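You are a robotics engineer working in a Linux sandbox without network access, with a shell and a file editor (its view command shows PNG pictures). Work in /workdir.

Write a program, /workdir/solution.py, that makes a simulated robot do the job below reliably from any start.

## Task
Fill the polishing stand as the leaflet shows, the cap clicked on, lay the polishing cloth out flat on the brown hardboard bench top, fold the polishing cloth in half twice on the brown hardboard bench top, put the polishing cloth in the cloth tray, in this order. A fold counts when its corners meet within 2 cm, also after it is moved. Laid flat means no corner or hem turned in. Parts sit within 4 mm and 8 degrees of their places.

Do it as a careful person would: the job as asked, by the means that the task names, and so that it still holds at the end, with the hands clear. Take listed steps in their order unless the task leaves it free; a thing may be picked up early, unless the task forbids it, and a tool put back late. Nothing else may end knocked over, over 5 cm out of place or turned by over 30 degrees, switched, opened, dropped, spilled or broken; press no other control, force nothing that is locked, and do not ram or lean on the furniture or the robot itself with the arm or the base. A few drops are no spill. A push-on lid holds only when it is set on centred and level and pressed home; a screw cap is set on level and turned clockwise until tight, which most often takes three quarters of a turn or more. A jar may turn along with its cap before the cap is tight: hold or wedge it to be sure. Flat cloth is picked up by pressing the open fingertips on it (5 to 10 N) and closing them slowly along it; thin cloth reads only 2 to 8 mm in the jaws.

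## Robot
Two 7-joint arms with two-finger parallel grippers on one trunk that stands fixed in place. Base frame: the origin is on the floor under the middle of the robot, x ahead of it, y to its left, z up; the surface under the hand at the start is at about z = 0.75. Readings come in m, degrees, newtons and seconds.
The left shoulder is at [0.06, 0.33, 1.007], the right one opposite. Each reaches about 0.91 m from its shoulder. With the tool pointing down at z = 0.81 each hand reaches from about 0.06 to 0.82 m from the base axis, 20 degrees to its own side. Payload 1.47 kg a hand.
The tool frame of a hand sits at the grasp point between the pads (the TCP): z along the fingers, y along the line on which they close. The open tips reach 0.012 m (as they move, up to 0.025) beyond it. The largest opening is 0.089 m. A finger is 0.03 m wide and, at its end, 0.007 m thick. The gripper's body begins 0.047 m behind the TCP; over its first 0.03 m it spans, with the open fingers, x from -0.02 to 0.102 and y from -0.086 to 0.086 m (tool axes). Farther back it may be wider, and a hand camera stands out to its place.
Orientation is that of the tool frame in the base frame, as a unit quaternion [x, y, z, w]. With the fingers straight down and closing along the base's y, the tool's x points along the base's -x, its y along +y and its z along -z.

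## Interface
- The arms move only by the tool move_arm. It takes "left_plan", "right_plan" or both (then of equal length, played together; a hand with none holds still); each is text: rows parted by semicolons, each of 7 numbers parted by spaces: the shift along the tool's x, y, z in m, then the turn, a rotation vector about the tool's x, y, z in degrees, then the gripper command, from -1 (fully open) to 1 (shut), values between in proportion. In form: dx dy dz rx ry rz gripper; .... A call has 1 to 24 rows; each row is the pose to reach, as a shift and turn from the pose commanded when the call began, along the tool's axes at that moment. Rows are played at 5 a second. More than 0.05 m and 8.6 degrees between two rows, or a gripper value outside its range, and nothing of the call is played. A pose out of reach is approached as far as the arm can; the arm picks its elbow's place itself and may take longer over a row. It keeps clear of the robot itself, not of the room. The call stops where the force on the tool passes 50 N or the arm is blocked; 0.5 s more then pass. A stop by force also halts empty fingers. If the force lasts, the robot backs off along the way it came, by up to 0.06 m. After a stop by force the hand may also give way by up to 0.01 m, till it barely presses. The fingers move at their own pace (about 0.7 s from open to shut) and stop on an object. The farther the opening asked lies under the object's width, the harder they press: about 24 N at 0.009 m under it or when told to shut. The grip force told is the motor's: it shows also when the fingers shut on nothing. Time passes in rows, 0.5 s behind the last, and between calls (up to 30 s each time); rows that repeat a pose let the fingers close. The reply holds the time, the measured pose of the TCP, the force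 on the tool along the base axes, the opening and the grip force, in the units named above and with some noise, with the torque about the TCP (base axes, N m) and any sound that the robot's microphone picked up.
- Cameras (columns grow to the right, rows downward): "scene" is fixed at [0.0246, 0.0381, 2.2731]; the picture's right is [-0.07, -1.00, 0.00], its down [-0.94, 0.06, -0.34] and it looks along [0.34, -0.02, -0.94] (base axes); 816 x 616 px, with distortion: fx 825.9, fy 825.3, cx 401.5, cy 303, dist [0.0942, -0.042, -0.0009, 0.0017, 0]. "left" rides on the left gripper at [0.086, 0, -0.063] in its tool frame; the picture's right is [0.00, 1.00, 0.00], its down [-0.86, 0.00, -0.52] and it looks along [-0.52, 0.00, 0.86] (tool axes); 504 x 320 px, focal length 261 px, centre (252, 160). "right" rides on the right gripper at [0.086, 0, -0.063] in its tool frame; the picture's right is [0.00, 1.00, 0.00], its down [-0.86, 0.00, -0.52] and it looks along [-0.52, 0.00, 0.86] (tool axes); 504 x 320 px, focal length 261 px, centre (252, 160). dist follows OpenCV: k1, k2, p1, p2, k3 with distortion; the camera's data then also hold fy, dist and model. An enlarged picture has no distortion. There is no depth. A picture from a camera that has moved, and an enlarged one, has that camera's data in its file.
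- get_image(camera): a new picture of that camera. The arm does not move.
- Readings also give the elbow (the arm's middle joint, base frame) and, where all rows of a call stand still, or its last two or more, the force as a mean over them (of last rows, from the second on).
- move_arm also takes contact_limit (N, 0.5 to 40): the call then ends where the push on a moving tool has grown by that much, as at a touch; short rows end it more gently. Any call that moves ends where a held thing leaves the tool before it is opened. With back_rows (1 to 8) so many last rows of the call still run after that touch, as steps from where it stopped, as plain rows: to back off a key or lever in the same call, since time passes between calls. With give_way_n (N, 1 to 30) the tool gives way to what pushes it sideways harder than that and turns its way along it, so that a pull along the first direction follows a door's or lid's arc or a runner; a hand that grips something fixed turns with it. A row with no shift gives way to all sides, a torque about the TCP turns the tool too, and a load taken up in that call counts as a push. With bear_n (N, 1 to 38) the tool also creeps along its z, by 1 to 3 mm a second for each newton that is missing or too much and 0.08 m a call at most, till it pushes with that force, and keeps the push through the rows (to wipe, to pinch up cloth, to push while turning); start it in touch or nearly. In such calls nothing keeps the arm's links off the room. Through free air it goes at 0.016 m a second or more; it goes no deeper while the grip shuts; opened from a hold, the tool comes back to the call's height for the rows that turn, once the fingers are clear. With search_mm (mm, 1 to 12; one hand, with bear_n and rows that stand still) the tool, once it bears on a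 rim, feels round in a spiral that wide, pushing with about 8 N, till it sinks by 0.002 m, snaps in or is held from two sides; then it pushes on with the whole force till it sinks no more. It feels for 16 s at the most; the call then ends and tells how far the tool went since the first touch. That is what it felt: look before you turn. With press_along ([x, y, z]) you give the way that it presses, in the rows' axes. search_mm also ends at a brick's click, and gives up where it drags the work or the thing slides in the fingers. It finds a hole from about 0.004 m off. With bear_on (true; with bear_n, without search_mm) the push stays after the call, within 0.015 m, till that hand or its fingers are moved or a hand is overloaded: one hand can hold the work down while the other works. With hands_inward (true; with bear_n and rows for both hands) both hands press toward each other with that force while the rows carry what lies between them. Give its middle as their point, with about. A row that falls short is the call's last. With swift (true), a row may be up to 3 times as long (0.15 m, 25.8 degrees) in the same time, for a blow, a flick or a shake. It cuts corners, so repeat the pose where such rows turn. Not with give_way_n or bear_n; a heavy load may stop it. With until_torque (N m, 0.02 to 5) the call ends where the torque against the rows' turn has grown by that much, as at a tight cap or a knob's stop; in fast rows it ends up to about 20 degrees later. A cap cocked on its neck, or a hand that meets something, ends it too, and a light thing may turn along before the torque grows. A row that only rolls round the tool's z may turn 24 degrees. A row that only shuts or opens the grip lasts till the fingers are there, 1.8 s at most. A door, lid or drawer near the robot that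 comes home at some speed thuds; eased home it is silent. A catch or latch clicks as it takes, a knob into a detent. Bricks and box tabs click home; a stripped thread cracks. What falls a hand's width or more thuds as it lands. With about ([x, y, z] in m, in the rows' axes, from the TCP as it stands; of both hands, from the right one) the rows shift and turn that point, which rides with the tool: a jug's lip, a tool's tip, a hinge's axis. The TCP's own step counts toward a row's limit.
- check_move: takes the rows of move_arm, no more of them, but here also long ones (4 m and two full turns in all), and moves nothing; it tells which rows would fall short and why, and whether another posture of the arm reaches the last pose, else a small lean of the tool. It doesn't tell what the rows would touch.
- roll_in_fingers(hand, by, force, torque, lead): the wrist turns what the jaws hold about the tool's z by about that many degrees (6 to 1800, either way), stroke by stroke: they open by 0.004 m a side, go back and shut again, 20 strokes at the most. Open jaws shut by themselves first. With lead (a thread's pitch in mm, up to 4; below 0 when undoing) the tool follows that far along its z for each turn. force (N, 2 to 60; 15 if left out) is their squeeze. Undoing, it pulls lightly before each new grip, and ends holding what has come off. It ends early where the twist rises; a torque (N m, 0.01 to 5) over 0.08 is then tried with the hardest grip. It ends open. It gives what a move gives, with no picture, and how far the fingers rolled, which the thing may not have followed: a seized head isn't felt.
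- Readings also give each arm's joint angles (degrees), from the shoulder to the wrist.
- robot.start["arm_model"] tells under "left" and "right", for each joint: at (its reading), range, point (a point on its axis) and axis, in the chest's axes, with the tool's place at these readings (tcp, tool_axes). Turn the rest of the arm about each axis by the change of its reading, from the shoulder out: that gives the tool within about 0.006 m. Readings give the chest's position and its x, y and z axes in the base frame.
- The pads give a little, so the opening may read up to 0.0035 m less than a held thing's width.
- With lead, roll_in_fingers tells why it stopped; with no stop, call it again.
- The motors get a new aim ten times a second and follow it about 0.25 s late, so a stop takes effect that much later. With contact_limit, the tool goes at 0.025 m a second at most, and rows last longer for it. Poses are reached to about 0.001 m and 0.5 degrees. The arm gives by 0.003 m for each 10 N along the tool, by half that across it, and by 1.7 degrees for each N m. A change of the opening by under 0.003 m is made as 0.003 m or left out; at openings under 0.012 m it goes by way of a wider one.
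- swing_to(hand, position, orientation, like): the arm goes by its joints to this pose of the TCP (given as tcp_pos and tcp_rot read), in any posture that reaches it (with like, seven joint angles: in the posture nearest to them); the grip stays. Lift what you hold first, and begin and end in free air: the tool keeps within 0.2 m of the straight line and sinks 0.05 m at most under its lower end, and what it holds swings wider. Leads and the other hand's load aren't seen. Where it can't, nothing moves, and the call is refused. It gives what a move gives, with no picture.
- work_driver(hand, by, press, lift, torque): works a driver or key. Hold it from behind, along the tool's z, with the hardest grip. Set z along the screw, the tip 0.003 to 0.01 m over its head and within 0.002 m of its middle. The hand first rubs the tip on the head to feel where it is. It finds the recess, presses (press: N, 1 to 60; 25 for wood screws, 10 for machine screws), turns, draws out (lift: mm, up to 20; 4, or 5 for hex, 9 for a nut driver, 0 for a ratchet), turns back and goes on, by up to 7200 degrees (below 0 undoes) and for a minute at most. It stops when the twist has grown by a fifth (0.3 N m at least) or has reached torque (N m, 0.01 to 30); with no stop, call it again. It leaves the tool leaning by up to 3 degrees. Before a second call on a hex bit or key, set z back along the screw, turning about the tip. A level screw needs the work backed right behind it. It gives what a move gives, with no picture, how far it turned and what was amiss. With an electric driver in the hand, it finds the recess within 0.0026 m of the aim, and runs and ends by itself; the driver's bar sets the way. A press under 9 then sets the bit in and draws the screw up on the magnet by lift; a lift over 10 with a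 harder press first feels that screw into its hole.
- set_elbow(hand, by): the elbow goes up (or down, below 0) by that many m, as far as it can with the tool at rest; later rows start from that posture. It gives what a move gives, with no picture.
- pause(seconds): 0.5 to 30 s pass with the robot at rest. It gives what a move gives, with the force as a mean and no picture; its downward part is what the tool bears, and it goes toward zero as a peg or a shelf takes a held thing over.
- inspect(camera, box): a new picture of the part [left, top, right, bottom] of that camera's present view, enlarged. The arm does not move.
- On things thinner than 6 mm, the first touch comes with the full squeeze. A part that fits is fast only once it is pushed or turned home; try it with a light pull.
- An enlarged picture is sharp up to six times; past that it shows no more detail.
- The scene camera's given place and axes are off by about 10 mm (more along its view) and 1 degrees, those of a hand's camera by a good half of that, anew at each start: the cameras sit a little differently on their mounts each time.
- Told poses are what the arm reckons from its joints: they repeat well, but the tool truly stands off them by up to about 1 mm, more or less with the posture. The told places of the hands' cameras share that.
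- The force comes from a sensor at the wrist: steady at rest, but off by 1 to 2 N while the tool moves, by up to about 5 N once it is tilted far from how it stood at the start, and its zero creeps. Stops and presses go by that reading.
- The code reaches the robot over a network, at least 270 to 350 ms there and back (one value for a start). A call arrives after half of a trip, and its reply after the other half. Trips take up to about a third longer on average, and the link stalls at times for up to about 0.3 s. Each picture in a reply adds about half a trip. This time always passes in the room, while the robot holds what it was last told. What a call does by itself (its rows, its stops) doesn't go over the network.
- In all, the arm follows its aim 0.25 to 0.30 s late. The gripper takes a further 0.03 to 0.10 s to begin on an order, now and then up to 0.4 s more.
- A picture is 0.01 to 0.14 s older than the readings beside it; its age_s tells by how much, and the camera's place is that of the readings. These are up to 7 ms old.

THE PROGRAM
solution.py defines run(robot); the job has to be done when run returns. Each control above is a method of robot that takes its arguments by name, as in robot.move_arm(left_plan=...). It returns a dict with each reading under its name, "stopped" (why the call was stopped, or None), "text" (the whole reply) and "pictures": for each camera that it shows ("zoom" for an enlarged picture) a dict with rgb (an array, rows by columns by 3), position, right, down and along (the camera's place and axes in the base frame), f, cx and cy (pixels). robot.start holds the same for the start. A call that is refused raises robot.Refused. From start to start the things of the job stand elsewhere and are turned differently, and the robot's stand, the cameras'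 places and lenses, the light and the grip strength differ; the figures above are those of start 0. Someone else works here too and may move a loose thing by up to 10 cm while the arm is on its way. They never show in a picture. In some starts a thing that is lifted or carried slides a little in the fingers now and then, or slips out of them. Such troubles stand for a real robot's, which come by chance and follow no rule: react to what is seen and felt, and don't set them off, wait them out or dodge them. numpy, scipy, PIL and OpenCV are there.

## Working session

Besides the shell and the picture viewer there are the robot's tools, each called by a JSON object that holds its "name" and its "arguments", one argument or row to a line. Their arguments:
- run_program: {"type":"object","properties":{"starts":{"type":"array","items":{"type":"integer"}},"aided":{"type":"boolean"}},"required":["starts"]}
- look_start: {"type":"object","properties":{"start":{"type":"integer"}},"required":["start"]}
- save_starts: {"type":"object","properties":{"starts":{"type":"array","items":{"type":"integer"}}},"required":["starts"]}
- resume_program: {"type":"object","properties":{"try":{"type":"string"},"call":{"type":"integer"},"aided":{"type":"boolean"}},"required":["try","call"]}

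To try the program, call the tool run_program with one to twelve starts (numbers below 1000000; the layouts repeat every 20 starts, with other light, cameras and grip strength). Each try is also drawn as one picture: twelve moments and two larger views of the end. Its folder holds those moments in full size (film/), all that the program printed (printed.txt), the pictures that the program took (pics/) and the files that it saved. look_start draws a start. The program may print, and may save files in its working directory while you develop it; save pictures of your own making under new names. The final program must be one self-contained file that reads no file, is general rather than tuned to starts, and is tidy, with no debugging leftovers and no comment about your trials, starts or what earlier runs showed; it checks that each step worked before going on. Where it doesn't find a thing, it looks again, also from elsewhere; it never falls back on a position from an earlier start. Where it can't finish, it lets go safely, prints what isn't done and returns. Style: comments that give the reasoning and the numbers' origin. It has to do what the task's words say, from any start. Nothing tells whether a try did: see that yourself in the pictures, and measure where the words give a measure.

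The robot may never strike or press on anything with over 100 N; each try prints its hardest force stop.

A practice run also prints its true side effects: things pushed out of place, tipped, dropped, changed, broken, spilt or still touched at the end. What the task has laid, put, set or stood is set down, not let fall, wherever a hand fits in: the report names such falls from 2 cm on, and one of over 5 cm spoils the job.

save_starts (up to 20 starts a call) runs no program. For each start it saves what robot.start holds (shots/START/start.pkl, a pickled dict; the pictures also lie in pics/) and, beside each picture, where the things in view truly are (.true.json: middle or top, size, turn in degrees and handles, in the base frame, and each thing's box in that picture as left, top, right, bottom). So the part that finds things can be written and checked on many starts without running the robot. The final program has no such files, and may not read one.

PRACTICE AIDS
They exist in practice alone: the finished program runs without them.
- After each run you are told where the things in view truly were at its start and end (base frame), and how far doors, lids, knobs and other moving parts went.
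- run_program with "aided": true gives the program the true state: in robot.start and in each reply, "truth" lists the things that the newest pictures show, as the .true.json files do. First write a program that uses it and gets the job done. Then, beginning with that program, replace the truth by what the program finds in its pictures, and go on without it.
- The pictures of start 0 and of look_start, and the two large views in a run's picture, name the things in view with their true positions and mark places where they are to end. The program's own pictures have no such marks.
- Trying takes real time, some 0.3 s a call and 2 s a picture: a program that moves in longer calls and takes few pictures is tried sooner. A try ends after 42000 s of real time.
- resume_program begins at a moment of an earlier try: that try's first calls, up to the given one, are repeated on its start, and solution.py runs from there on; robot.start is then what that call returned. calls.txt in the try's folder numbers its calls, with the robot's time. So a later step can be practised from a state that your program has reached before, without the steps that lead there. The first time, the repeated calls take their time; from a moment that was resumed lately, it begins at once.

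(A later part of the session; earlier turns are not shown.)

```bash
cd /workdir && cat src/60_hands.py src/50_outline.py src/35_bench.py
```

```text
# ----------------------------------------------------------------------------
# Two hands on the cloth
# ----------------------------------------------------------------------------

PRESS = 7.0             # N on the open fingertips for a pinch: the middle of what the task advises
ONE_LAYER = 0.0012      # a pinch of one layer reads 2 to 3 mm, an empty one 0
CROSSING = 0.14         # fingertips over the bench on the way: above the capped bottle
POISED = 0.075          # and before they go down: above a heap of cloth


class Stance:
    """Both hands' places as figures that can be blended without the hands crossing.

    middle: between the fingertips; height: theirs over the bench; angle: the turn of the
    line from right to left, 0 when they are side by side; half: half their distance;
    yaws and pitches: of the left and the right tool, the yaws not wrapped.
    """

    def __init__(self, middle, height, angle, half, yaws, pitches=(0.0, 0.0)):
        self.middle, self.height, self.angle, self.half = np.array(middle, float), height, angle, half
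        self.yaws, self.pitches = np.array(yaws, float), np.array(pitches, float)

    @classmethod
    def on(cls, left, right, yaws, pitches=(0.0, 0.0)):
        return cls((left + right) / 2, 0.0, wrap(heading(left - right) - 90), np.linalg.norm(left - right) / 2,
                   yaws, pitches)

    def but(self, **changes):
        return Stance(**{**vars(self), **changes})

    def toward(self, other, share):
        return Stance(**{name: value + share * (vars(other)[name] - value) for name, value in vars(self).items()})

    @property
    def spots(self):
        return [self.middle + side * self.half * direction(self.angle + 90) for side in (1, -1)]


def blended(stances, count=4):
    return [a.toward(b, (k + 1) / count) for a, b in zip(stances, stances[1:]) for k in range(count)]


class Hands:
    """The moves that all work on the cloth is made of."""

    def __init__(self, rig, bench):
        self.rig, self.bench, self.z = rig, bench, bench.z
        self.arms = rig.arms
        self.obstacles = np.zeros((0, 3))

    def poses(self, stance, opening=0.0):
        return {arm: arm.leaning(at(xy, self.z + stance.height), tool(yaw, pitch), opening)
                for arm, xy, yaw, pitch in zip(self.arms, stance.spots, stance.yaws, stance.pitches)}

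    def room(self, p, R, opening):
        return clearance(hand_boxes(opening), p, R, self.obstacles)

    def pitch_for(self, arm, xy, yaw, opening, start=0.0):
        """The least pitch with which a hand can press both fingertips on a spot, or None.

        Only pitch keeps the two tips level, so no other lean will do for a pinch.
        """
        across = direction(yaw + 90) * (opening / 2 + 0.007)
        if abs(yaw - arm.azimuth(xy)) > 150 or self.bench.margin([xy + across, xy - across]) < 0.008:
            return None
        for pitch in start + np.array([0, 6, -6, 12, -12, 18, -18]):
            R = tool(yaw, pitch)
            p = at(xy, self.z) - tip_reach(opening) * R[:, 2]
            if min(self.room(p, R, opening), self.room(p + 0.03 * UP, R, opening)) > 0.006:
                q = arm.posture(p, R)
                if q is not None and q[3] > STRAIGHT:
                    return pitch
        return None

    def allows(self, stances, opening=0.0):
        """Whether the hands can take these stances, clear of each other and of all that stands about."""
        if any(abs(yaw - arm.azimuth(xy)) > 152 for stance in stances
               for arm, xy, yaw in zip(self.arms, stance.spots, stance.yaws)):
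            return False
        for stance in stances:
            poses = self.poses(stance, opening)
            left, right = [arm.spheres(p, R, opening) for arm, (p, R) in poses.items()]
            if left is None or right is None or any(self.room(p, R, opening) < 0.004 for p, R in poses.values()):
                return False
            if (spatial.distance.cdist(left[:, :3], right[:, :3]) - left[:, 3:] - right[:, 3]).min() < 0.012:
                return False
        return True

    def approach(self, grip):
        """The way from side by side to just over a grip; the hands turn before they close in."""
        wide = grip.but(height=CROSSING, half=max(grip.half, 0.13))
        return blended([Stance(grip.middle, 0.25, 0.0, 0.15, (0, 0)), wide], 3) + [
            grip.but(height=CROSSING - 0.02), grip.but(height=POISED)]

    def glide(self, stances, step=0.03, opening=None):
        ways = [self.poses(stance, opening or 0.0) for stance in stances]
        return self.rig.follow({arm: [(*poses[arm], opening) for poses in ways] for arm in self.arms}, step, onward=True)

    def shift(self, moves, step=0.015, **options):
        """Move {arm: [(shift, opening), ...]} from where the hands are, without turning."""
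        return self.rig.follow({arm: [(arm.p + shift, None, opening) for shift, opening in way]
                                for arm, way in moves.items()}, step, onward=True, **options)

    def land(self, spots, force):
        """Bring the fingertips down on {arm: xy} and let them bear; False if they meet something hard first."""
        moves = {}
        for arm, xy in spots.items():
            # A pitched fingertip touches with its edge.
            moves[arm] = [(at(xy, self.z + 0.012 + 0.015 * abs(arm.R[2, 0])) - arm.tip, None)]
        stop = self.shift(moves, 0.01)
        if stop or any(np.linalg.norm(arm.force) > 12 for arm in spots):
            return False
        self.rig.play({arm: [(arm.p, arm.R, arm.grip)] * 6 for arm in spots}, onward=True, bear_n=force)
        return True

    def pinch(self, spots, force=PRESS):
        """Press the open fingertips on {arm: xy} and close them slowly; returns the hands that hold cloth."""
        if not self.land(spots, force):
            return []
        log("   landed", *["%s h %.1f F %.0f" % (a.name[0], 1000 * (a.tip[2] - self.z), a.force[2]) for a in spots])  #D
        self.rig.play({arm: [(arm.p, arm.R, opening) for opening in np.linspace(arm.grip, 0, 7)[1:]] for arm in spots},
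                      onward=True, bear_n=force)
        log("   pinch", *["%s w %.1f" % (a.name[0], a.width * 1000) for a in spots])  #D
        return [arm for arm in spots if arm.width > ONE_LAYER]

    def withdraw(self, arms, opening=None):
        """Open, if asked to, and draw the fingers out upward."""
        if opening is not None:
            self.shift({arm: [(0.003 * UP, (arm.grip + opening) / 2)] + [(0.004 * UP, opening)] * 2 for arm in arms})
        self.shift({arm: [(-0.03 * arm.R[:, 2], None), (0.05 * UP - 0.03 * arm.R[:, 2], None)] for arm in arms}, 0.02)

    def stretch(self, most):
        """Draw the hands apart until the cloth between them is taut; returns half their distance."""
        left, right = self.arms
        apart = unit(at(left.p - right.p, 0))
        for _ in range(4):
            gap, pull = np.linalg.norm(left.tip - right.tip), (right.force - left.force) @ apart / 2
            # The wrists' force readings are good to about a newton.
            if gap > most - 0.002 or pull > 1.25:
                break
            self.shift({left: [(apart * (most - gap) / 2, None)], right: [(apart * (gap - most) / 2, None)]},
                       0.005, contact_limit=1.5)
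        gap, pull = np.linalg.norm(left.tip - right.tip), (right.force - left.force) @ apart / 2
        log("   taut at %.0f pull %.1f w %.1f %.1f" % (1000 * gap, pull, 1000 * left.width, 1000 * right.width))  #D
        # Each newton of pull has stretched cloth and arms by about a millimetre.
        return (gap - 0.001 * max(pull, 0)) / 2
# ----------------------------------------------------------------------------
# The cloth as the cameras see it
# ----------------------------------------------------------------------------

SIDE = 0.312            # of the square cloth's outline when it lies flat, m
THICKNESS = 0.002


class Corner:
    """A pointed place of the outline.

    `before` and `after` are the directions of the two edges away from it, going
    anticlockwise; `flaw` tells how unlike a true corner of the cloth it is, and
    `way` how far round the outline it lies.
    """

    def __init__(self, xy, before, after, flaw, way):
        self.xy, self.before, self.after, self.flaw, self.way = xy, before, after, flaw, way
        self.inward = unit(before + after)


class Outline:
    """The cloth's footprint: what all views agree to be yellow at the bench's level."""

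    def __init__(self, views, chart, z):
        self.chart, self.views = chart, views
        points = chart.points(z + THICKNESS)
        seen = sum(view.sample(view.clear, points) for view in views)
        other = sum(view.sample((1 - view.mask("yellow")) * view.clear, points) for view in views)
        yellow = ((seen > 0.9) & (other < 0.5 * np.maximum(1, seen - 1))).astype(np.uint8)
        yellow = cv2.morphologyEx(yellow, cv2.MORPH_CLOSE, np.ones((3, 3), np.uint8))
        contours, _ = cv2.findContours(yellow, cv2.RETR_EXTERNAL, cv2.CHAIN_APPROX_NONE)
        contour = max(contours, key=cv2.contourArea, default=np.zeros((1, 1, 2), np.int32))
        self.area = cv2.contourArea(contour) * chart.cell ** 2
        self.mask = cv2.drawContours(np.zeros_like(yellow), [contour], -1, 1, -1)
        self.points = chart.place(contour[:, 0])
        if cv2.contourArea(self.points.astype(np.float32), True) < 0:
            self.points = self.points[::-1]
        self.length = cv2.arcLength(contour, True) * chart.cell
        self.middle = chart.low + np.array(ndimage.center_of_mass(self.mask)) * chart.cell
        self.whole = bool(np.all(seen[cv2.dilate(self.mask, np.ones((5, 5), np.uint8)) > 0] > 0.9))

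    @cached_property
    def corners(self):
        """The places where two straight edges meet at about a right angle, anticlockwise."""
        way = np.r_[0, np.cumsum(np.linalg.norm(np.diff(self.points, axis=0), axis=1))]
        points = np.array([np.interp(np.arange(0, way[-1], 0.002), way, axis) for axis in self.points.T]).T
        found = []
        for k in range(len(points)):
            sides = [points[(k + sense * np.arange(3, 19)) % len(points)] for sense in (-1, 1)]
            lines = [np.linalg.svd(side - side.mean(axis=0))[2][0] for side in sides]
            before, after = [line * np.sign(line @ (side[-1] - side[0])) for line, side in zip(lines, sides)]
            angle, xy, flaw = wrap(heading(before) - heading(after)), points[k], 99.0
            if 20 < angle < 140:
                s = np.linalg.solve(np.c_[before, -after], sides[1].mean(axis=0) - sides[0].mean(axis=0))[0]
                point = sides[0].mean(axis=0) + s * before
                bent = sum(np.std((side - point) @ left_of(line)) for side, line in zip(sides, lines))
                blunt = np.linalg.norm(point - xy)
                xy, flaw = point if blunt < 0.005 else xy, abs(angle - 88) / 25 + bent / 0.002 + blunt / 0.004
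            found.append(Corner(xy, before, after, flaw, 0.002 * k))
        least = ndimage.minimum_filter1d([corner.flaw for corner in found], 21, mode="wrap")
        return [corner for corner, best in zip(found, least) if corner.flaw == best < 99]

    @cached_property
    def quad(self):
        """The four corners that span the largest area, anticlockwise."""
        hull = cv2.approxPolyDP(cv2.convexHull((1000 * self.points).astype(np.float32)), 1.5, True)[:, 0] / 1000
        fours = hull[list(itertools.combinations(range(len(hull)), 4))] if len(hull) > 3 else self.box[None]
        a, b = fours[:, 2] - fours[:, 0], fours[:, 3] - fours[:, 1]
        areas = a[:, 0] * b[:, 1] - a[:, 1] * b[:, 0]
        best = np.abs(areas).argmax()
        quad = fours[best][::1 if areas[best] > 0 else -1].astype(float)
        # The picture blunts a corner; where its edges meet is truer.
        return np.array([next((corner.xy for corner in self.corners if np.linalg.norm(corner.xy - xy) < 0.006), xy)
                         for xy in quad])

    @property
    def sides(self):
        return np.linalg.norm(self.quad - np.roll(self.quad, -1, axis=0), axis=1)

    @property
    def diagonals(self):
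        return np.linalg.norm(self.quad[:2] - self.quad[2:], axis=1)

    @property
    def waviness(self):
        """How far the outline strays from the straight lines between its four corners."""
        quad = (1000 * self.quad).astype(np.float32)
        return max(abs(cv2.pointPolygonTest(quad, (float(x), float(y)), True)) for x, y in 1000 * self.points[::3]) / 1000

    @cached_property
    def box(self):
        """The corners of the least rectangle round the outline."""
        return cv2.boxPoints(cv2.minAreaRect((1000 * self.points).astype(np.float32))).astype(float) / 1000

    def axes(self, near):
        """Middle of that rectangle, its axis nearest to a direction, and its size along and across that."""
        u, v = sorted((self.box[1] - self.box[0], self.box[2] - self.box[1]), key=lambda e: -abs(unit(e) @ near))
        return self.box.mean(axis=0), unit(u) * np.sign(u @ near), np.linalg.norm(u), np.linalg.norm(v)

    def extent(self, origin, toward):
        """How far the cloth reaches from a point on it, measured over a finger's width."""
        offsets = self.points - origin
        return (offsets[np.abs(offsets @ left_of(toward)) < 0.015] @ toward).max(initial=0.0)

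    def differs(self, view, xy, z):
        """The shares of the cloth and of the bare bench round a place that a new view shows otherwise."""
        offsets = np.stack(np.mgrid[-0.06:0.061:0.003, -0.06:0.061:0.003], -1)
        points = np.dstack([xy + offsets, np.full(offsets.shape[:2], z + THICKNESS)])
        was, now = self.chart.lookup(self.mask, points[..., :2]) > 0.5, view.sample(view.mask("yellow"), points) > 0.5
        seen = view.sees(points)
        return (seen & was & ~now).sum() / max(seen.sum(), 1), (seen & ~was & now).sum() / max(seen.sum(), 1)
# ----------------------------------------------------------------------------
# The bench
# ----------------------------------------------------------------------------

BENCH_HEIGHT = 0.75     # "about", says the description; calibration refines it
LEAFLET_HEIGHT = 0.27


def largest_patch(mask):
    count, labels, stats, _ = cv2.connectedComponentsWithStats(mask)
    return (labels == 1 + stats[1:, cv2.CC_STAT_AREA].argmax()).astype(np.uint8) if count > 1 else mask


def opened(mask, cells):
    return cv2.morphologyEx(mask.astype(np.uint8), cv2.MORPH_OPEN, np.ones((cells, cells), np.uint8))


class Bench:
    """The bench top's height and outline, and the leaflet that stands on it."""

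    def __init__(self):
        self.z = BENCH_HEIGHT
        self.chart = Chart([0.12, -0.7], [1.0, 0.95], 0.002)
        self.seen = np.zeros(self.chart.shape, np.uint8)
        self.top, self.inland = self.seen, None
        self.behind = np.zeros_like(self.seen)
        self.leaflet = np.zeros((0, 3))

    def add(self, views):
        """Widen the known top by what these views show of it; the top is convex."""
        self.seen = self.seen | largest_patch(opened(votes(views, "bench", self.chart, self.z) > 0.6, 9))
        if not self.seen.any():
            raise Trouble("the bench was not found")
        self.top = cv2.fillConvexPoly(np.zeros_like(self.seen), cv2.convexHull(cv2.findNonZero(self.seen)), 1)
        self.inland = cv2.distanceTransform(np.pad(self.top, 1), cv2.DIST_L2, 5)[1:-1, 1:-1] * self.chart.cell

    def margin(self, xy):
        """How far the outermost of these places is from the bench's edge."""
        return self.chart.lookup(self.inland, np.reshape(xy, (-1, 2))).min()

    @property
    def clear(self):
        """The part of the top on which things may lie: all but the leaflet's place."""
        return self.top * (1 - self.behind)

    def find_leaflet(self, views, stand):
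        """All views agree on the leaflet's white only along its foot, whence it leans back 1 in 2."""
        beyond = self.chart.points(0)[..., 0] > stand.T[0, 3] + 0.06
        white = largest_patch(opened((votes(views, "white", self.chart, self.z) > 0.6) * self.top * beyond, 5))
        # Failing that, all behind the stand is kept out of.
        foot = stand.T[:2, 3] + np.array([[0.08, -0.3], [0.08, 0.26]])
        if white.any():
            hull = self.chart.place(cv2.approxPolyDP(cv2.convexHull(cv2.findNonZero(white)), 3, True)[:, 0])
            edges = [np.array(sorted(edge, key=lambda xy: xy[1])) for edge in zip(hull, np.roll(hull, 1, axis=0))]
            edges = [edge for edge in edges if 0.35 < edge[1, 1] - edge[0, 1] < 0.46]
            foot = min(edges, key=lambda edge: edge[:, 0].sum(), default=foot)
        along = unit(foot[1] - foot[0])
        ends, back = foot + np.outer([-0.015, 0.015], along), -left_of(along)
        log("leaflet", foot.ravel())  #D
        self.leaflet = np.array([at(xy + back * height / 2, self.z + height) for xy in np.linspace(*ends, 45)
                                 for height in np.arange(0, LEAFLET_HEIGHT, 0.01)])
        area = self.chart.pixel(np.r_[ends - 0.004 * back, ends[::-1] + back]).round().astype(np.int32)
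        self.behind = cv2.fillConvexPoly(np.zeros_like(self.seen), area, 1)
```

```bash
cd /workdir && cat src/40_kit.py
```

```text
# ----------------------------------------------------------------------------
# Filling the stand
# ----------------------------------------------------------------------------

# Camera x, y, yaw and pitch for looking over the left arm's side of the bench. The
# yaws are spread widely, which is what shows up an error in the camera's mounting.
SURVEY = [(0.42, 0.10, -60, 25), (0.50, 0.20, -95, 10), (0.56, 0.20, -15, 38), (0.47, 0.38, 0, 27),
          (0.54, 0.58, 25, 38), (0.50, 0.62, 95, 10), (0.40, 0.70, 65, 28)]
SURVEY_HEIGHT = 0.42    # keeps the whole hand above the leaflet, which is 0.265 m tall
HOVER = 0.15            # the TCP over the bench when looking at a part: the tips clear the capped bottle
# Height of the fingertips over a part's foot: low on the part, yet clear of the
# pocket's or the ring's rim when it is set down.
GRIP_HEIGHT = {**dict.fromkeys(BARS, 0.030), WHEEL: 0.004, BOTTLE: 0.033, CAP: 0.004}
CAP_SEAT = 0.0775       # the cap's foot over the bottle's when it is home
# How far a part goes down from the first touch of its seat.
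DEPTH = {**dict.fromkeys(BARS, BLOCK_TOP - PLATE_TOP), WHEEL: PEG_TOP - PLATE_TOP,
         BOTTLE: RING_TOP - PLATE_TOP, CAP: BOTTLE.height - CAP_SEAT}
LEAFLET = list(zip(BARS, POCKETS)) + [(WHEEL, xy) for xy in PEGS] + [(BOTTLE, RING), (CAP, RING)]
RELEASE = 0.009         # how much wider than a part the fingers open to let it go


class Kit:
    """The stand and its parts as last seen, and the work on them."""

    def __init__(self, rig, bench):
        self.rig, self.arm, self.bench = rig, rig.left, bench
        self.z, self.chart = bench.z, bench.chart
        self.stand = None
        self.loose, self.placed = [], []
        self.cloth = np.zeros((0, 3))
        self.wanted = list(LEAFLET)

    # Looking

    def view_from(self, poses):
        return self.rig.views_from(self.arm, poses, self.z + HOVER + 0.01)

    def overview(self, turned=0):
        return self.view_from([camera_pose([x, y, self.z + SURVEY_HEIGHT], yaw + turned, pitch)
                               for x, y, yaw, pitch in SURVEY])

    def calibrate(self, views):
        mount, z, agreed = fit_mount(views, BENCH_HEIGHT)
        log("calibrate", mount, z, agreed)  #D
        if agreed >= 30:
            self.arm.mount, self.z, self.bench.z = mount, z, z
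        for view in views:
            view.correct(self.arm.mount)

    def find_stand(self, views):
        T, rating = find_fixture(STAND, [view.without(self.placed) for view in views], self.chart, self.z, 1.0)
        log("stand", T[:3, 3], heading(T[:, 0]), rating)  #D
        if rating < 0.3:
            raise Trouble("the stand was not found")
        if self.stand is None:
            self.stand = Thing(STAND, T)
        self.move_stand(T)

    def move_stand(self, T):
        for thing in self.placed:
            thing.T = T @ np.linalg.inv(self.stand.T) @ thing.T
        self.stand.T = T

    def close_views(self):
        middle = self.stand.T[:3, 3] + [-0.01, 0, 0.02]
        return self.view_from([aimed_pose(middle, *how) for how in ((90, 0, 0.25), (0, 35, 0.25), (-90, 0, 0.25))])

    def begin(self):
        """Calibrate the camera, measure the stand closely and find the parts."""
        self.rig.swing(self.arm, *camera_pose([*SURVEY[0][:2], self.z + SURVEY_HEIGHT], *SURVEY[0][2:]))
        views = self.overview()
        self.calibrate(views)
        self.find_stand(views)
        views += self.close_views()
        self.calibrate(views)
        self.find_stand(views)
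        self.bench.add(views)
        self.bench.find_leaflet(views, self.stand)
        self.find_parts(views)

    def find_parts(self, views):
        """List the parts that are still loose; where two explain one spot, the better fit wins."""
        shapes = [shape for shape, _ in self.wanted]
        within = cv2.fillConvexPoly(self.bench.clear.copy(), self.chart.pixel(moved(
            self.stand.T, rectangle([0, 0], 0.065, 0.12, 0))).round().astype(np.int32), 0)
        found = [(rating, Thing(shape, T)) for shape in dict.fromkeys(shapes)
                 for T, rating in find_standing(shape, views, self.chart, self.z, within, 10 if shape is CAP else 7)]
        self.loose = []
        for rating, thing in sorted(found, key=lambda entry: -entry[0]):
            overlaps = any(np.linalg.norm((thing.middle - other.middle)[:2])
                           < 0.4 * (thing.shape.width + other.shape.width) for other in self.loose)
            surplus = sum(other.shape is thing.shape for other in self.loose) >= shapes.count(thing.shape)
            if rating > 0.2 and not (overlaps or surplus):
                self.loose.append(thing)
                log("  found", thing.shape.name, thing.T[:2, 3], "%.2f" % rating)  #D
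        # The cloth is an obstacle too: what looks yellow from most sides, level by level.
        levels = []
        for height in np.arange(0.002, 0.08, 0.006):
            yellow = (votes(views, "yellow", self.chart, self.z + height) > 0.7) * within
            yellow = cv2.morphologyEx(yellow, cv2.MORPH_OPEN, np.ones((3, 3), np.uint8))
            levels.append(self.chart.points(self.z + height + 0.003)[::2, ::2][yellow[::2, ::2] > 0])
        self.cloth = np.concatenate(levels)
        for thing in self.loose:
            if thing.shape in (CAP, WHEEL):
                self.cloth = self.cloth[np.linalg.norm((self.cloth - thing.middle)[:, :2], axis=1)
                                        > thing.shape.width / 2 + 0.003]

    def obstacles(self, near, *without):
        """Points within 0.25 m of a place on all that the hand must not touch."""
        things = [thing.cloud for thing in [self.stand] + self.loose + self.placed if thing not in without]
        points = np.concatenate(things + [self.cloth, self.bench.leaflet])
        return points if near is None else points[np.linalg.norm((points - near)[:, :2], axis=1) < 0.25]

    def screened(self, view, thing):
        """The view without the parts that stand before the thing."""
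        distance = np.linalg.norm(thing.middle - view.place)
        return view.without([other for other in self.loose + self.placed if other is not thing
                             and np.linalg.norm(other.middle - view.place) < distance])

    def refit(self, thing, views, slack=ON_BENCH):
        """Fit the thing anew near where it was; returns how sure that is."""
        guesses = [thing.T @ frame([x, y, 0]) for x, y in ((0, 0), (0.004, 0), (-0.004, 0), (0, 0.004), (0, -0.004))]
        if thing.shape.symmetry:
            guesses += [thing.T @ frame([0, 0, 0], turn(UP, yaw)) for yaw in (-20, 20)]
        slack = np.array(slack) * [1, 1, 1, 1, 1, bool(thing.shape.symmetry)]
        T, rating = best_pose(thing.shape, guesses, [self.screened(view, thing) for view in views], slack)
        log("  refit", thing.shape.name, "%.2f" % rating, T[:3, 3], (T[:3, 3] - thing.T[:3, 3]) * 1000)  #D
        if rating > 0.4:
            thing.T = T
        return rating

    # Picking up

    def best_grasp(self, thing):
        """The tool's pose in an upright part's frame, and the opening, that leave the most room.

        The plain grasp is square and central. Leaning, shifting aside or gripping
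        higher cost a little, and are taken where reach or neighbours call for them.
        """
        shape, points = thing.shape, self.obstacles(thing.middle, thing)
        options = []
        for yaw, pitch in itertools.product(range(0, 360, shape.symmetry or 15), (0, 15, -15, 30)):
            R = tool(yaw, pitch)
            tip = UP * (GRIP_HEIGHT[shape] + 0.01 + 0.016 * abs(math.sin(math.radians(pitch)))) + 0.01 * R[:, 2]
            for shift, rise, play in itertools.product((0, 0.007, -0.007), (0, 0.012) if shape.height > 0.05 else (0,),
                                                       (0.020, 0.012)):
                cost = 2e-4 * abs(pitch) + 0.4 * abs(shift) + 0.2 * rise - 0.15 * play
                grasp = frame(tip - tip_reach(shape.width) * R[:, 2] + at(direction(yaw) * shift, rise), R)
                T = thing.T @ grasp
                options.append((cost + 2e-5 * abs(self.arm.twist(T[:3, 3], T[:3, :3])), grasp, shape.width + play))
        best, chosen = -1.0, None
        for cost, grasp, opening in sorted(options, key=lambda option: option[0]):
            if 0.012 - cost <= best:
                break
            p, R = (thing.T @ grasp)[:3, 3], (thing.T @ grasp)[:3, :3]
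            room = clearance(hand_boxes(opening) + finger_boxes(shape.width)[:4], p, R, points)
            if min(room, 0.012) - cost > best and self.arm.reaches(p, R) and self.arm.reaches(at(p, self.z + HOVER), R):
                best, chosen = min(room, 0.012) - cost, (grasp, opening)
        if chosen is None:
            raise Trouble("the %s is out of reach" % shape.name)
        log("  grasp merit %.4f" % best, chosen[0][:3, 3] * 1000, chosen[0][:3, 2], chosen[1])  #D
        return chosen

    def hover(self, thing):
        """Look at a part from above its grasp, and from the sides if in doubt; False if it is not there."""
        views = []
        grasp, opening = self.best_grasp(thing)
        T = thing.T @ grasp
        p = at(T[:3, 3], self.z + HOVER)
        for aside in (0, 70, -70):
            R = turn(UP, aside) @ T[:3, :3]
            if self.arm.reaches(p, R):
                self.rig.travel({self.arm: (p, R, max(opening, 0.055))}, p[2])
                views.append(self.rig.look(self.arm))
                rating = self.refit(thing, views)
                if rating > 0.65 or rating < 0.1:
                    break
        return bool(views) and rating > 0.4

    def take(self, thing, grasp, opening, slack=ON_BENCH):
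        """Go down over a part and grip it; returns its pose in the tool frame, or None."""
        rig, arm, shape = self.rig, self.arm, thing.shape
        T = thing.T @ grasp
        p, R = T[:3, 3], T[:3, :3]
        rig.travel({arm: (at(p, self.z + HOVER), R, opening)}, self.z + HOVER)
        # With the fingertips 12 mm over it, a last look: it may have been moved meanwhile.
        over = thing.cloud[:, 2].max() + 0.012 - lowest(finger_boxes(opening), p, R)
        stop = rig.go(arm, p + UP * over, R, step=0.01)
        if not stop and self.refit(thing, [rig.look(arm)], slack) > 0.3:
            T = thing.T @ grasp
            p, R = T[:3, 3], T[:3, :3]
            rig.follow({arm: [(at(p, arm.p[2]), R, None), (p, R, None)]}, 0.005, contact_limit=4)
            log("  down", (arm.p - p) * 1000)  #D
            if arm.p[2] < p[2] + 0.003:
                rig.set_grip(arm, 0.0, 2)
                log("  held %.4f" % arm.width, arm.force)  #D
                if self.holds(shape):
                    # The pads centre the part between them and turn a bar square to themselves.
                    hold = np.linalg.inv(arm.pose) @ thing.T
                    hold = frame([0, -moved(hold, [0, 0, shape.height / 2])[1], 0]) @ hold
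                    hold[:3, :3] = grasp[:3, :3].T
                    return hold
                rig.set_grip(arm, opening)
        rig.go(arm, at(arm.p, self.z + HOVER), step=0.02)
        return None

    def holds(self, shape):
        return abs(self.arm.width + 0.0005 - shape.width) < 0.004

    # Setting down

    def seat(self, shape, xy):
        """The pose in which a part is to end."""
        if shape is CAP:
            return self.placed[-1].T @ frame([0, 0, CAP_SEAT])
        return self.stand.T @ frame(at(xy, PLATE_TOP))

    def best_release(self, thing, seat, hold):
        """The turn of the part in its seat that leaves the opened hand the most room."""
        shape = thing.shape
        points = self.obstacles(seat[:3, 3], thing, *(self.placed[-1:] if shape is CAP else []))
        points = points[points[:, 2] > seat[2, 3] + 0.001]
        options = []
        for yaw in range(0, 360, shape.symmetry or 15):
            spin = frame([0, 0, 0], turn(UP, yaw))
            T = seat @ spin @ np.linalg.inv(hold)
            p, R = T[:3, 3], T[:3, :3]
            if self.arm.reaches(p, R) and self.arm.reaches(p + 0.05 * UP, R):
                room = clearance(hand_boxes(shape.width + RELEASE), p, R, points)
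                options.append((min(room, 0.006) - 1e-5 * abs(self.arm.twist(p, R)), spin))
        if not options:
            raise Trouble("the place for the %s is out of reach" % shape.name)
        log("  release %.4f" % max(option[0] for option in options))  #D
        return max(options, key=lambda option: option[0])[1]

    def carry(self, thing, hold, p, R):
        """Bring the held part to a pose, no higher over things than need be; False if it is lost."""
        arm, points = self.arm, self.obstacles(None, thing)
        held = moved(hold, thing.shape.points)
        boxes = hand_boxes(thing.shape.width) + [(held.min(axis=0), held.max(axis=0))]
        way = [(arm.p, arm.R)] + arm.route(p, R, 0.015)
        heights = []
        for place, axes in way:
            z = self.z + 0.012 - lowest(boxes, at(place, 0.0), axes)
            while z < self.z + 0.2 and clearance(boxes, at(place, z), axes, points) < 0.009:
                z += 0.004
            heights.append(z)
        heights[0], heights[-1] = max(heights[0], arm.p[2] + 0.012), max(heights[-1], p[2])
        # The arm follows late and cuts corners, so it rises two rows early, and by ramps.
        heights = ndimage.maximum_filter1d(heights, 5)
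        steps = np.arange(len(way))
        heights = (heights - 0.012 * np.abs(steps - steps[:, None])).max(axis=1)
        rows = [(at(place, z), axes, None) for (place, axes), z in zip(way, heights)]
        for _ in range(3):
            stop = self.rig.follow({arm: rows[:1] + rows + [(p, R, None)]}, 0.02)
            log("  carried", stop, arm.width, arm.p)  #D
            if not stop or not self.holds(thing.shape):
                break
            rows = rows[int(np.argmin([np.linalg.norm((row[0] - arm.p)[:2]) for row in rows])):]
        return self.holds(thing.shape) and np.linalg.norm(arm.p - p) < 0.01

    def measure_hold(self, shape, hold, view, slack):
        """Where a picture shows the part in the fingers; `slack` is in the tool's axes."""
        guesses = [view.tool @ frame([0, 0, slid]) @ hold for slid in ((0, 0.004, 0.008) if slack[2] else (0,))]
        T, rating = best_pose(shape, guesses, [view], slack, axes=view.tool[:3, :3])
        seen = np.linalg.inv(view.tool) @ T
        log("  hold %.2f" % rating, (moved(seen, [0, 0, 0]) - hold[:3, 3]) * 1000, rotvec(seen[:3, :3] @ hold[:3, :3].T)[1])  #D
        return seen if rating > 0.4 else hold

    def put(self, thing, hold, xy):
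        """Carry the held part to its place and set it in; False if it is not there after that."""
        rig, arm, shape = self.rig, self.arm, thing.shape
        # One picture cannot tell a shift across the pads from one along them. While the
        # part stands on the bench only the first is open; later only sliding down is.
        hold = self.measure_hold(shape, hold, rig.look(arm), (0.002, 0.0005, 0, 0, 0, 0))
        spin = self.best_release(thing, self.seat(shape, xy), hold)

        def pose(over):
            T = frame(UP * over) @ self.seat(shape, xy) @ spin @ np.linalg.inv(hold)
            return T[:3, 3], T[:3, :3]

        self.loose.remove(thing)
        if not self.carry(thing, hold, *pose(DEPTH[shape] + 0.014)):
            return False
        for search in (4, 7, 10):
            view = rig.look(arm)
            hold = self.measure_hold(shape, hold, view, (0.0001, 0.0005, 0.003, 0, 0.01, 0))
            thing.T = view.tool @ hold
            self.sight_seat(view.without([thing]), shape)
            rig.go(arm, *pose(DEPTH[shape] + 0.005), step=0.01)
            rig.go(arm, *pose(-0.005), step=0.003, contact_limit=4)
            log("  inserted over %.4f" % (arm.p[2] - pose(0)[0][2]), arm.force)  #D
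            if arm.p[2] - pose(0)[0][2] > 0.005 and self.holds(shape):
                # It stands on the rim: feel round for the way in. The cap needs up to 35 N.
                rig.play({arm: [(arm.p, arm.R, arm.grip)] * 3}, bear_n=36 if shape is CAP else 8, search_mm=search,
                         press_along=[float(x) for x in -arm.R[2]])
                log("  searched", rig.reply["stopped"], rig.reply.get("heard"), (arm.p - pose(0)[0]) * 1000, arm.force)  #D
            if not self.holds(shape) or arm.p[2] - pose(0)[0][2] < 0.005:
                break
            rig.go(arm, *pose(DEPTH[shape] + 0.014), step=0.01)
        else:
            self.set_aside(thing, hold)
            return False
        rig.set_grip(arm, shape.width + RELEASE)
        rig.go(arm, at(arm.p, max(self.z + HOVER, arm.p[2] + 0.04)), step=0.015)
        thing.T = self.seat(shape, xy) @ spin
        if self.refit(thing, [rig.look(arm)], (0.002, 0.002, 0.001, 0, 0, 0.1)) < 0.3:
            return False
        self.placed.append(thing)
        return True

    def sight_seat(self, view, shape):
        """Measure the stand again, as feeling for a seat may have pushed it; for the cap, the bottle."""
        base = self.placed[-1] if shape is CAP else self.stand
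        view = view.without([thing for thing in self.placed if thing is not base and shape is not CAP])
        guesses = [frame([x, y, 0]) @ base.T for x, y in ((0, 0), (0.004, 0), (-0.004, 0), (0, 0.004), (0, -0.004))]
        T, rating = best_pose(base.shape, guesses, [view], (0.002, 0.002, 0, 0, 0, 0.01), (0.003, 0.0015, 0.001))
        log("  base %.2f" % rating, (T[:3, 3] - base.T[:3, 3]) * 1000, heading(T[:, 0]))  #D
        if rating > 0.3 and shape is CAP:
            base.T = T
        elif rating > 0.3:
            self.move_stand(T)

    def set_aside(self, thing, hold):
        raise Trouble("the %s does not go in" % thing.shape.name)

    def press_cap(self):
        rig, arm, cap = self.rig, self.arm, self.placed[-1]
        top = moved(cap.T, [0, 0, CAP.height]) + UP * tip_reach(0)
        rig.go(arm, at(top, arm.p[2]), tool(heading(arm.R[:, 0])), 0.0)
        rig.go(arm, top + UP * 0.014, step=0.008)
        stop = rig.go(arm, top - UP * 0.006, step=0.002, contact_limit=3)
        log("  cap touch", arm.p[2] - tip_reach(0) - self.z, arm.force)  #D
        for force in (15, 36, 5):
            stop = rig.play({arm: [(arm.p, arm.R, 0.0)] * 6}, bear_n=force)
            log("  cap press", force, stop, arm.p[2] - tip_reach(0) - self.z, arm.force, rig.reply.get("heard"))  #D
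        rig.go(arm, arm.p + UP * 0.04, step=0.015)

    def fill(self):
        self.begin()
        while self.wanted:
            shape, xy = self.wanted[0]
            for attempt in range(3):
                log("==", shape.name, attempt, self.rig.reply["clock"])  #D
                self.rig.unwind(self.arm)
                thing = next((thing for thing in self.loose if thing.shape is shape), None)
                if thing and self.hover(thing):
                    hold = self.take(thing, *self.best_grasp(thing))
                    if hold is not None and self.put(thing, hold, xy):
                        break
                self.rig.go(self.arm, at(self.arm.p, self.z + HOVER), step=0.02)
                self.find_parts(self.overview(15 * (attempt % 3 - 1)))
            else:
                log("GAVE UP", shape.name)  #D
                if shape is BOTTLE or shape is CAP:
                    return
            self.wanted.pop(0)
        self.press_cap()
```

```bash
cd /workdir && cat exp/lib3.py exp/e1.py dev/debug.py dev/build.py dev/tops.sh; nproc; free -g
```

```text
def clear_parts(rig,kit):
    """experiment only: move the parts near the cloth to the far left"""
    L=rig.left; z=kit.z; s=kit.stand.T[:2,3]; b=s+[0.065,-0.335]
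    P=sorted([t for t in kit.loose if t.T[1,3]-b[1]<0.27],key=lambda t:-t.shape.height)
    for t in P:
        try: grasp,opening=kit.best_grasp(t)
        except Trouble: continue
        T=t.T@grasp; p,R=T[:3,3],T[:3,:3]
        free=[b+[x,y] for y in np.arange(0.58,0.3,-0.02) for x in np.arange(-0.1,-0.31,-0.02)]
        free=[q for q in free if min(np.linalg.norm(q-o.T[:2,3]) for o in kit.loose)>0.075 and np.linalg.norm(kit.stand.cloud[:,:2]-q,axis=1).min()>0.06 and np.linalg.norm(q-L.shoulder)>0.27]
        q=free[0] if free else b+[0.15,0.6]
        rig.travel({L:(p+0.06*UP,R,opening)},z+0.15,0.048); rig.go(L,p,step=0.012); rig.set_grip(L,0)
        d=at(q-t.T[:2,3],0); R2=R if L.reaches(p+d,R) else tool(0)
        rig.travel({L:(p+d+0.04*UP,R2,None)},z+0.17,0.048); rig.go(L,p+d+0.002*UP,step=0.01); rig.set_grip(L,t.shape.width+0.012)
        rig.go(L,at(L.p,z+0.16),step=0.03); t.T=frame(d)@t.T
    log('cleared',len(P),rig.reply['clock'])
class Watch:
    n=0; tag='heap'; C=None; open=0
def true_cloth():
    c=[t for q in REC[-2:] for t in q['truth'] if t['name']=='polishing cloth']
    return c[0] if c else None
_look=Cloth.look
def watched_look(s):
    o=_look(s); REC[-1]['tag']=Watch.tag; REC[-1]['site']=s.site; REC[-1]['z']=s.z; Watch.n+=1; c=true_cloth()
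    ch=Chart(o.middle-0.23,o.middle+0.23,0.001); v=o.views[-1]; pts=ch.points(s.z+0.002)
    im=v.sample(v.rgb,pts)[...,::-1].copy()
    cv2.polylines(im,[ch.pixel(o.points).round().astype(np.int32)],True,(255,0,0),1)
    for k in o.corners: cv2.circle(im,tuple(ch.pixel(k.xy).astype(int).tolist()),7,(0,0,255),2 if k.flaw<1.6 else 1)
    F=lambda a:' '.join('%.0f'%(1000*x) for x in a)
    log('LOOK',Watch.tag,'t=%.0f n=%d'%(s.rig.reply['clock'],s.rig.robot.n),'area %.3f'%(o.area/SIDE**2),'sides',F(o.sides),'diag',F(o.diagonals),'wav',F([o.waviness]),'whole',o.whole,'flat',s.is_flat(o),'flaws',*['%.1f'%k.flaw for k in o.corners if k.flaw<3])
    if c:
        C=np.array(c['own_corners']); Watch.C=C; D=lambda i,j:np.linalg.norm(C[i]-C[j]); Watch.open=c['lies_open']
        for q in C: cv2.circle(im,tuple(ch.pixel(q).astype(int).tolist()),4,(0,160,0),-1)
        log('  TRUE open',c['lies_open'],'top %.0f'%(1000*c['top_z']-750),'sides',F([D(i,(i+1)%4) for i in range(4)]),'diag',F([D(0,2),D(1,3)]),'at',((C-at(o.middle,0.75))*1000).round().astype(int).tolist())
    cv2.imwrite('top_%02d_%s.png'%(Watch.n,Watch.tag),im[::-1,::-1]); dump('rec',REC)
    return o
Cloth.look=watched_look
def tagged(name):
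    f=getattr(Cloth,name)
    def g(s,*a,**k):
        Watch.tag=name; return f(s,*a,**k)
    setattr(Cloth,name,g)
for _n in('spread','gather','smooth','fold_once','fold_again','stow'): tagged(_n)
SHOTS=[]
def snap(rig,arm,tag):
    im=rig.robot.inspect(camera=arm.name,box=[152,160,352,315])['pictures']['zoom']['rgb']
    cv2.imwrite('z_%02d_%02d_%s.png'%(Watch.n,len(SHOTS),tag),cv2.resize(np.ascontiguousarray(im[...,::-1]),(360,279),interpolation=cv2.INTER_AREA)); SHOTS.append(tag)
def cloth_only(rig):
    rig.swing(rig.right,np.array([0.35,-0.35,1.10]),tool(0,0))
    bench=Bench(); kit=Kit(rig,bench); kit.begin(); clear_parts(rig,kit)
    c=Cloth(rig,bench,kit.stand,np.concatenate([kit.stand.cloud,moved(kit.stand.T@frame(at(RING,0.02)),BOTTLE.cloud),bench.leaflet]))
    c.begin(); return c
def rel_iron(s,outward):
    h=s.hands; rig=s.rig
    h.shift({a:[(at(-0.012*o,s.z+0.007-a.tip[2]),None)] for a,o in outward.items()},0.008)
    rig.play({a:[(a.p,a.R,0)]*4 for a in outward},onward=True,bear_n=3); snap(rig,s.right,'down')
    far={a:min(0.018,max(0,s.sweep_room(a,o,0.055)-0.012)) for a,o in outward.items()}
    rig.play({a:[(a.p+at(o*x/2,0),a.R,x) for x in np.linspace(0,0.055,8)[1:]]+[(a.p+at(o*(0.0275+far[a]*t),0),a.R,0.055) for t in(0.33,0.66,1)] for a,o in outward.items()},onward=True,bear_n=3); snap(rig,s.right,'open')
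    h.withdraw(list(outward))
def rel_air(s,outward):
    h=s.hands; rig=s.rig
    h.shift({a:[(at(0.004*o,s.z+0.034-a.tip[2]),None)] for a,o in outward.items()},0.008); snap(rig,s.right,'down')
    rig.play({a:[(a.p+at(o*0.01,0),a.R,0.07)]*3 for a,o in outward.items()},onward=True); snap(rig,s.right,'open')
    h.withdraw(list(outward))
def crease_air(s,toward):
    s.hands.shift({a:[(at(0.012*toward,0),0.03)]*2 for a in s.rig.arms},0.01); s.hands.withdraw(s.rig.arms)
def run(robot):
    import traceback
    n=start_no(robot); robot=record(robot); rig=Rig(robot); k=[0,1,2,3,4,6,7,8,9,13,15,18].index(n)
    try:
        c=cloth_only(rig); rels=[Cloth.release_corners,rel_iron,rel_air]
        if k%2: Cloth.release_crease=crease_air
        log('VARIANT',k,'release',k%3,'crease air',k%2)
        Cloth.release_corners=rels[k%3]; pulls=0; areas=[]
        for it in range(7):
            o=c.look()
            if c.is_flat(o) or it==6: break
            if pulls<2 and c.only_wrinkled(o) and c.smooth(o): pulls+=1; continue
            areas.append(o.area/SIDE**2); stuck=len(areas)>3 and max(areas[-3:])<min(0.85,areas[-4]+0.05)
            if stuck or not c.spread(o): c.gather(o); areas=[]
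            pulls=0
        if o.area>0.9*SIDE**2:
            for it in range(2):
                ok=c.fold_once(o); o=c.look()
                if ok: break
            for it in range(3):
                w,F=((0.06,7),(0.075,10),(0.06,14))[(k//4+it)%3]; log('FOLD2',w,F); Watch.tag='fold2'
                ok=c.fold_again(o,w,F); o=c.look()
                if ok: break
            if ok:
                side=(-X,-Y)[k//2%2]; log('STOW',side); c.stow(o,side); c.site=c.tray.T[:2,3]+[0,0.02]; o=c.look(); log('tray off',(o.middle-c.tray.T[:2,3])*1000)
    except Exception:
        log(traceback.format_exc())
    log('end',rig.reply['clock'],time.process_time())
    dump('rec',REC)
import pickle, os, time
np.set_printoptions(precision=4, suppress=True, linewidth=200)
def dump(name, obj):
    pickle.dump(obj, open(name + '.pkl', 'wb'))
def truth(reply, name):
    return [t for t in reply.get('truth', []) if t['name'] == name]
def show(arm, tag=''):
    print(tag, arm.name, 'p', arm.p, 'yaw %.1f' % heading(arm.R[:, 0]), 'z', arm.R[:, 2], 'w %.4f' % arm.width, 'F', arm.force, 'q', arm.joints)
class Timed:
    def __init__(s, robot): s.r=robot; s.start=robot.start; s.Refused=robot.Refused; s.log=[]; s.clock=0
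    def __getattr__(s, n):
        f=getattr(s.r,n)
        def g(**k):
            t=time.time(); r=f(**k); c=r.get('clock',s.clock)
            s.log.append((n,round(time.time()-t,1),round(c-s.clock,1))); s.clock=c
            return r
        return g
_log = open('log.txt', 'w')
def log(*a):
    print(*a, file=_log); _log.flush()
def show(arm, tag=''):
    log(tag, arm.name, 'p', arm.p, 'yaw %.1f' % heading(arm.R[:, 0]), 'w %.4f' % arm.width, 'F', arm.force, 'q', arm.joints.round().astype(int))
def resume_start(robot):
    """a resumed program's start lacks the arm model"""
    if 'arm_model' not in robot.start:
        robot.start['arm_model'] = pickle.load(open('/workdir/shots/0/start.pkl', 'rb'))['arm_model']
        if 'left_tcp_pos' not in robot.start:
            robot.start.update(robot.pause(seconds=0.5))
def cloth_truth(robot, tag, camera='scene'):
    r = robot.get_image(camera=camera); c = truth(r, 'polishing cloth')
    if c: log(tag, 'own', c[0]['own_corners'], 'open', c[0]['lies_open'], 'top', c[0]['top_z'], {k:v for k,v in c[0].items() if k not in ('own_corners','lies_open','top_z','name','corners')})
    return (c[0] if c else None), r

REC=[]
def record(robot):
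    """keep every picture with the truth beside it; log stops"""
    look, play = Rig.look, Rig.play
    class Tap:
        def __init__(s): s.start=robot.start; s.Refused=robot.Refused; s.n=0; s.last=None
        def __getattr__(s, name):
            f=getattr(robot,name)
            def g(**k):
                try: r=f(**k)
                except robot.Refused as e:
                    log('   REFUSED',name,e); raise
                s.n+=1; s.last=r
                if r.get('stopped') and 'contact_limit' not in k and 'search_mm' not in k: log('   STOP call',s.n,r['stopped'][:110])
                if 'heard' in r.get('text',''): log('   HEARD call',s.n,r.get('heard'),[l for l in r['text'].split('\n') if 'heard' in l])
                return r
            return g
    tap=Tap()
    def look2(rig, arm):
        v=look(rig,arm); r=tap.last
        REC.append(dict(n=tap.n,arm=arm.name,pic=r['pictures'][arm.name],w=arm.width,truth=r.get('truth',[]),mount=arm.mount.copy(),bench=arm.bench))
        return v
    Rig.look=look2
    return tap

START_NO={(0.444, 0.3534): 0, (0.4466, 0.2643): 1, (0.3981, 0.3147): 2, (0.4156, 0.4625): 3, (0.2696, 0.6718): 4, (0.382, 0.2616): 5, (0.3504, 0.4794): 6, (0.4366, 0.459): 7, (0.3668, 0.4252): 8, (0.4635, 0.4424): 9, (0.4086, 0.2178): 10, (0.3868, 0.2539): 11, (0.4096, 0.4556): 12, (0.3576, 0.2939): 13, (0.3585, 0.293): 14, (0.4745, 0.3374): 15, (0.4254, 0.4139): 16, (0.4508, 0.2736): 17, (0.4539, 0.4523): 18, (0.3817, 0.262): 19}
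KNOWN={9: ([0.0035, -0.0018, 0.0229, -0.0064, 0.0025, -0.0015], [0.0024, 0.0001, 0.0194, -0.0029, 0.0046, 0.0081], [0.5843, 0.4941, 0.7499]), 8: ([0.0027, -0.0024, 0.0037, 0.0023, -0.0011, -0.0001], [0.0043, 0.0018, 0.005, -0.0115, 0.0068, 0.0024], [0.635, 0.5453, 0.7493]), 7: ([-0.0069, 0.0035, -0.004, -0.0045, -0.0096, 0.0035], [-0.0011, -0.0082, -0.0055, 0.008, -0.0088, 0.0033], [0.5349, 0.5437, 0.7496]), 1: ([0.0038, -0.0044, 0.0007, -0.0043, 0.0072, 0.0057], [0.0012, -0.0053, 0.0081, 0.0004, 0.0001, -0.0174], [0.5834, 0.3451, 0.7503]), 0: ([0.0001, 0.004, -0.0035, -0.0121, 0.0007, -0.0014], [-0.0038, 0.0015, 0.0036, 0.0011, -0.0076, 0.0024], [0.5847, 0.3448, 0.7503]), 5: ([-0.0018, -0.0022, 0.0058, 0.0114, 0.0087, 0.0011], [-0.0042, 0.0005, 0.0047, 0.002, 0.0036, 0.0105], [0.5856, 0.3452, 0.7506]), 2: ([0.0001, -0.0001, 0.0092, 0.0046, -0.0127, -0.0071], [0.0027, 0.0049, 0.0024, -0.0055, -0.0057, 0.003], [0.5341, 0.3951, 0.7504]), 11: ([0.0013, -0.001, 0.0083, 0.0016, -0.0007, -0.0066], [0.0041, -0.0022, -0.0041, -0.0076, -0.0023, 0.0016], [0.634, 0.3455, 0.7501]), 4: ([-0.0006, 0.0042, 0.0036, 0.0008, 0.0077, 0.0074], [-0.0035, -0.0016, -0.002, -0.001, -0.0031, 0.0107], [0.6362, 0.394, 0.7498]), 10: ([-0.0005, 0.0011, 0.0034, 0.0008, -0.006, -0.0057], [-0.0009, 0.0022, 0.0077, 0.0023, 0.0063, 0.0046], [0.6351, 0.3458, 0.7503]), 6: ([0.0034, -0.003, -0.0003, 0.0078, 0.011, -0.0148], [-0.0006, -0.0074, 0.0115, -0.0095, -0.0021, -0.0025], [0.6358, 0.5457, 0.7504]), 12: ([0.0015, 0.0035, 0.0174, -0.0057, 0.0011, 0.0021], [-0.0002, -0.001, -0.0016, -0.0039, 0.0112, -0.0158], [0.5848, 0.4443, 0.7506])}
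def start_no(robot):
    p=np.array(robot.start['left_tcp_pos'][:2]); return min(START_NO.items(),key=lambda e:np.linalg.norm(p-e[0]))[1]
"""build.py [exp/file.py ...]: join the sources (and an experiment) into solution.py; lines ending in #D are for experiments only"""
import sys,glob,re
parts=[open(f).read().strip('\n') for f in sorted(glob.glob('/workdir/src/*.py'))]
if len(sys.argv)>1:
    parts.append(open('/workdir/dev/debug.py').read())
    parts+= [open(f).read() for f in sys.argv[1:]]
else:
    parts=['\n'.join(l for l in p.split('\n') if not l.rstrip().endswith('#D')) for p in parts]
open('/workdir/solution.py','w').write('\n\n\n'.join(parts).rstrip('\n')+'\n')
compile(open('/workdir/solution.py').read(),'solution.py','exec')
#!/bin/bash
# tops.sh run cols scale starts... : one row of top views for each start
r=$1; c=$2; sc=$3; shift 3
python3 - "$r" "$c" "$sc" "$@" <<'P'
import sys,glob,cv2,numpy as np
r,c,sc=sys.argv[1],int(sys.argv[2]),float(sys.argv[3]); rows=[]; w=int(461*sc)
for s in sys.argv[4:]:
    F=sorted(glob.glob('/workdir/runs/%s_start%s/top_*.png'%(r,s)))
    for k in range(0,max(1,len(F)),c):
        row=np.zeros((w,w*c,3),np.uint8)
        for i,f in enumerate(F[k:k+c]):
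            im=cv2.resize(cv2.imread(f),(w,w),interpolation=cv2.INTER_AREA)
            cv2.putText(im,s+':'+f.split('top_')[1][:-4],(2,12),0,0.42,(255,255,255),1); row[:,i*w:(i+1)*w]=im
        rows.append(row)
cv2.imwrite('/tmp/m.png',np.vstack(rows))
P
2
               total        used        free      shared  buff/cache   available
Mem:               3           0           3           0           0           3
Swap:              0           0           0
```

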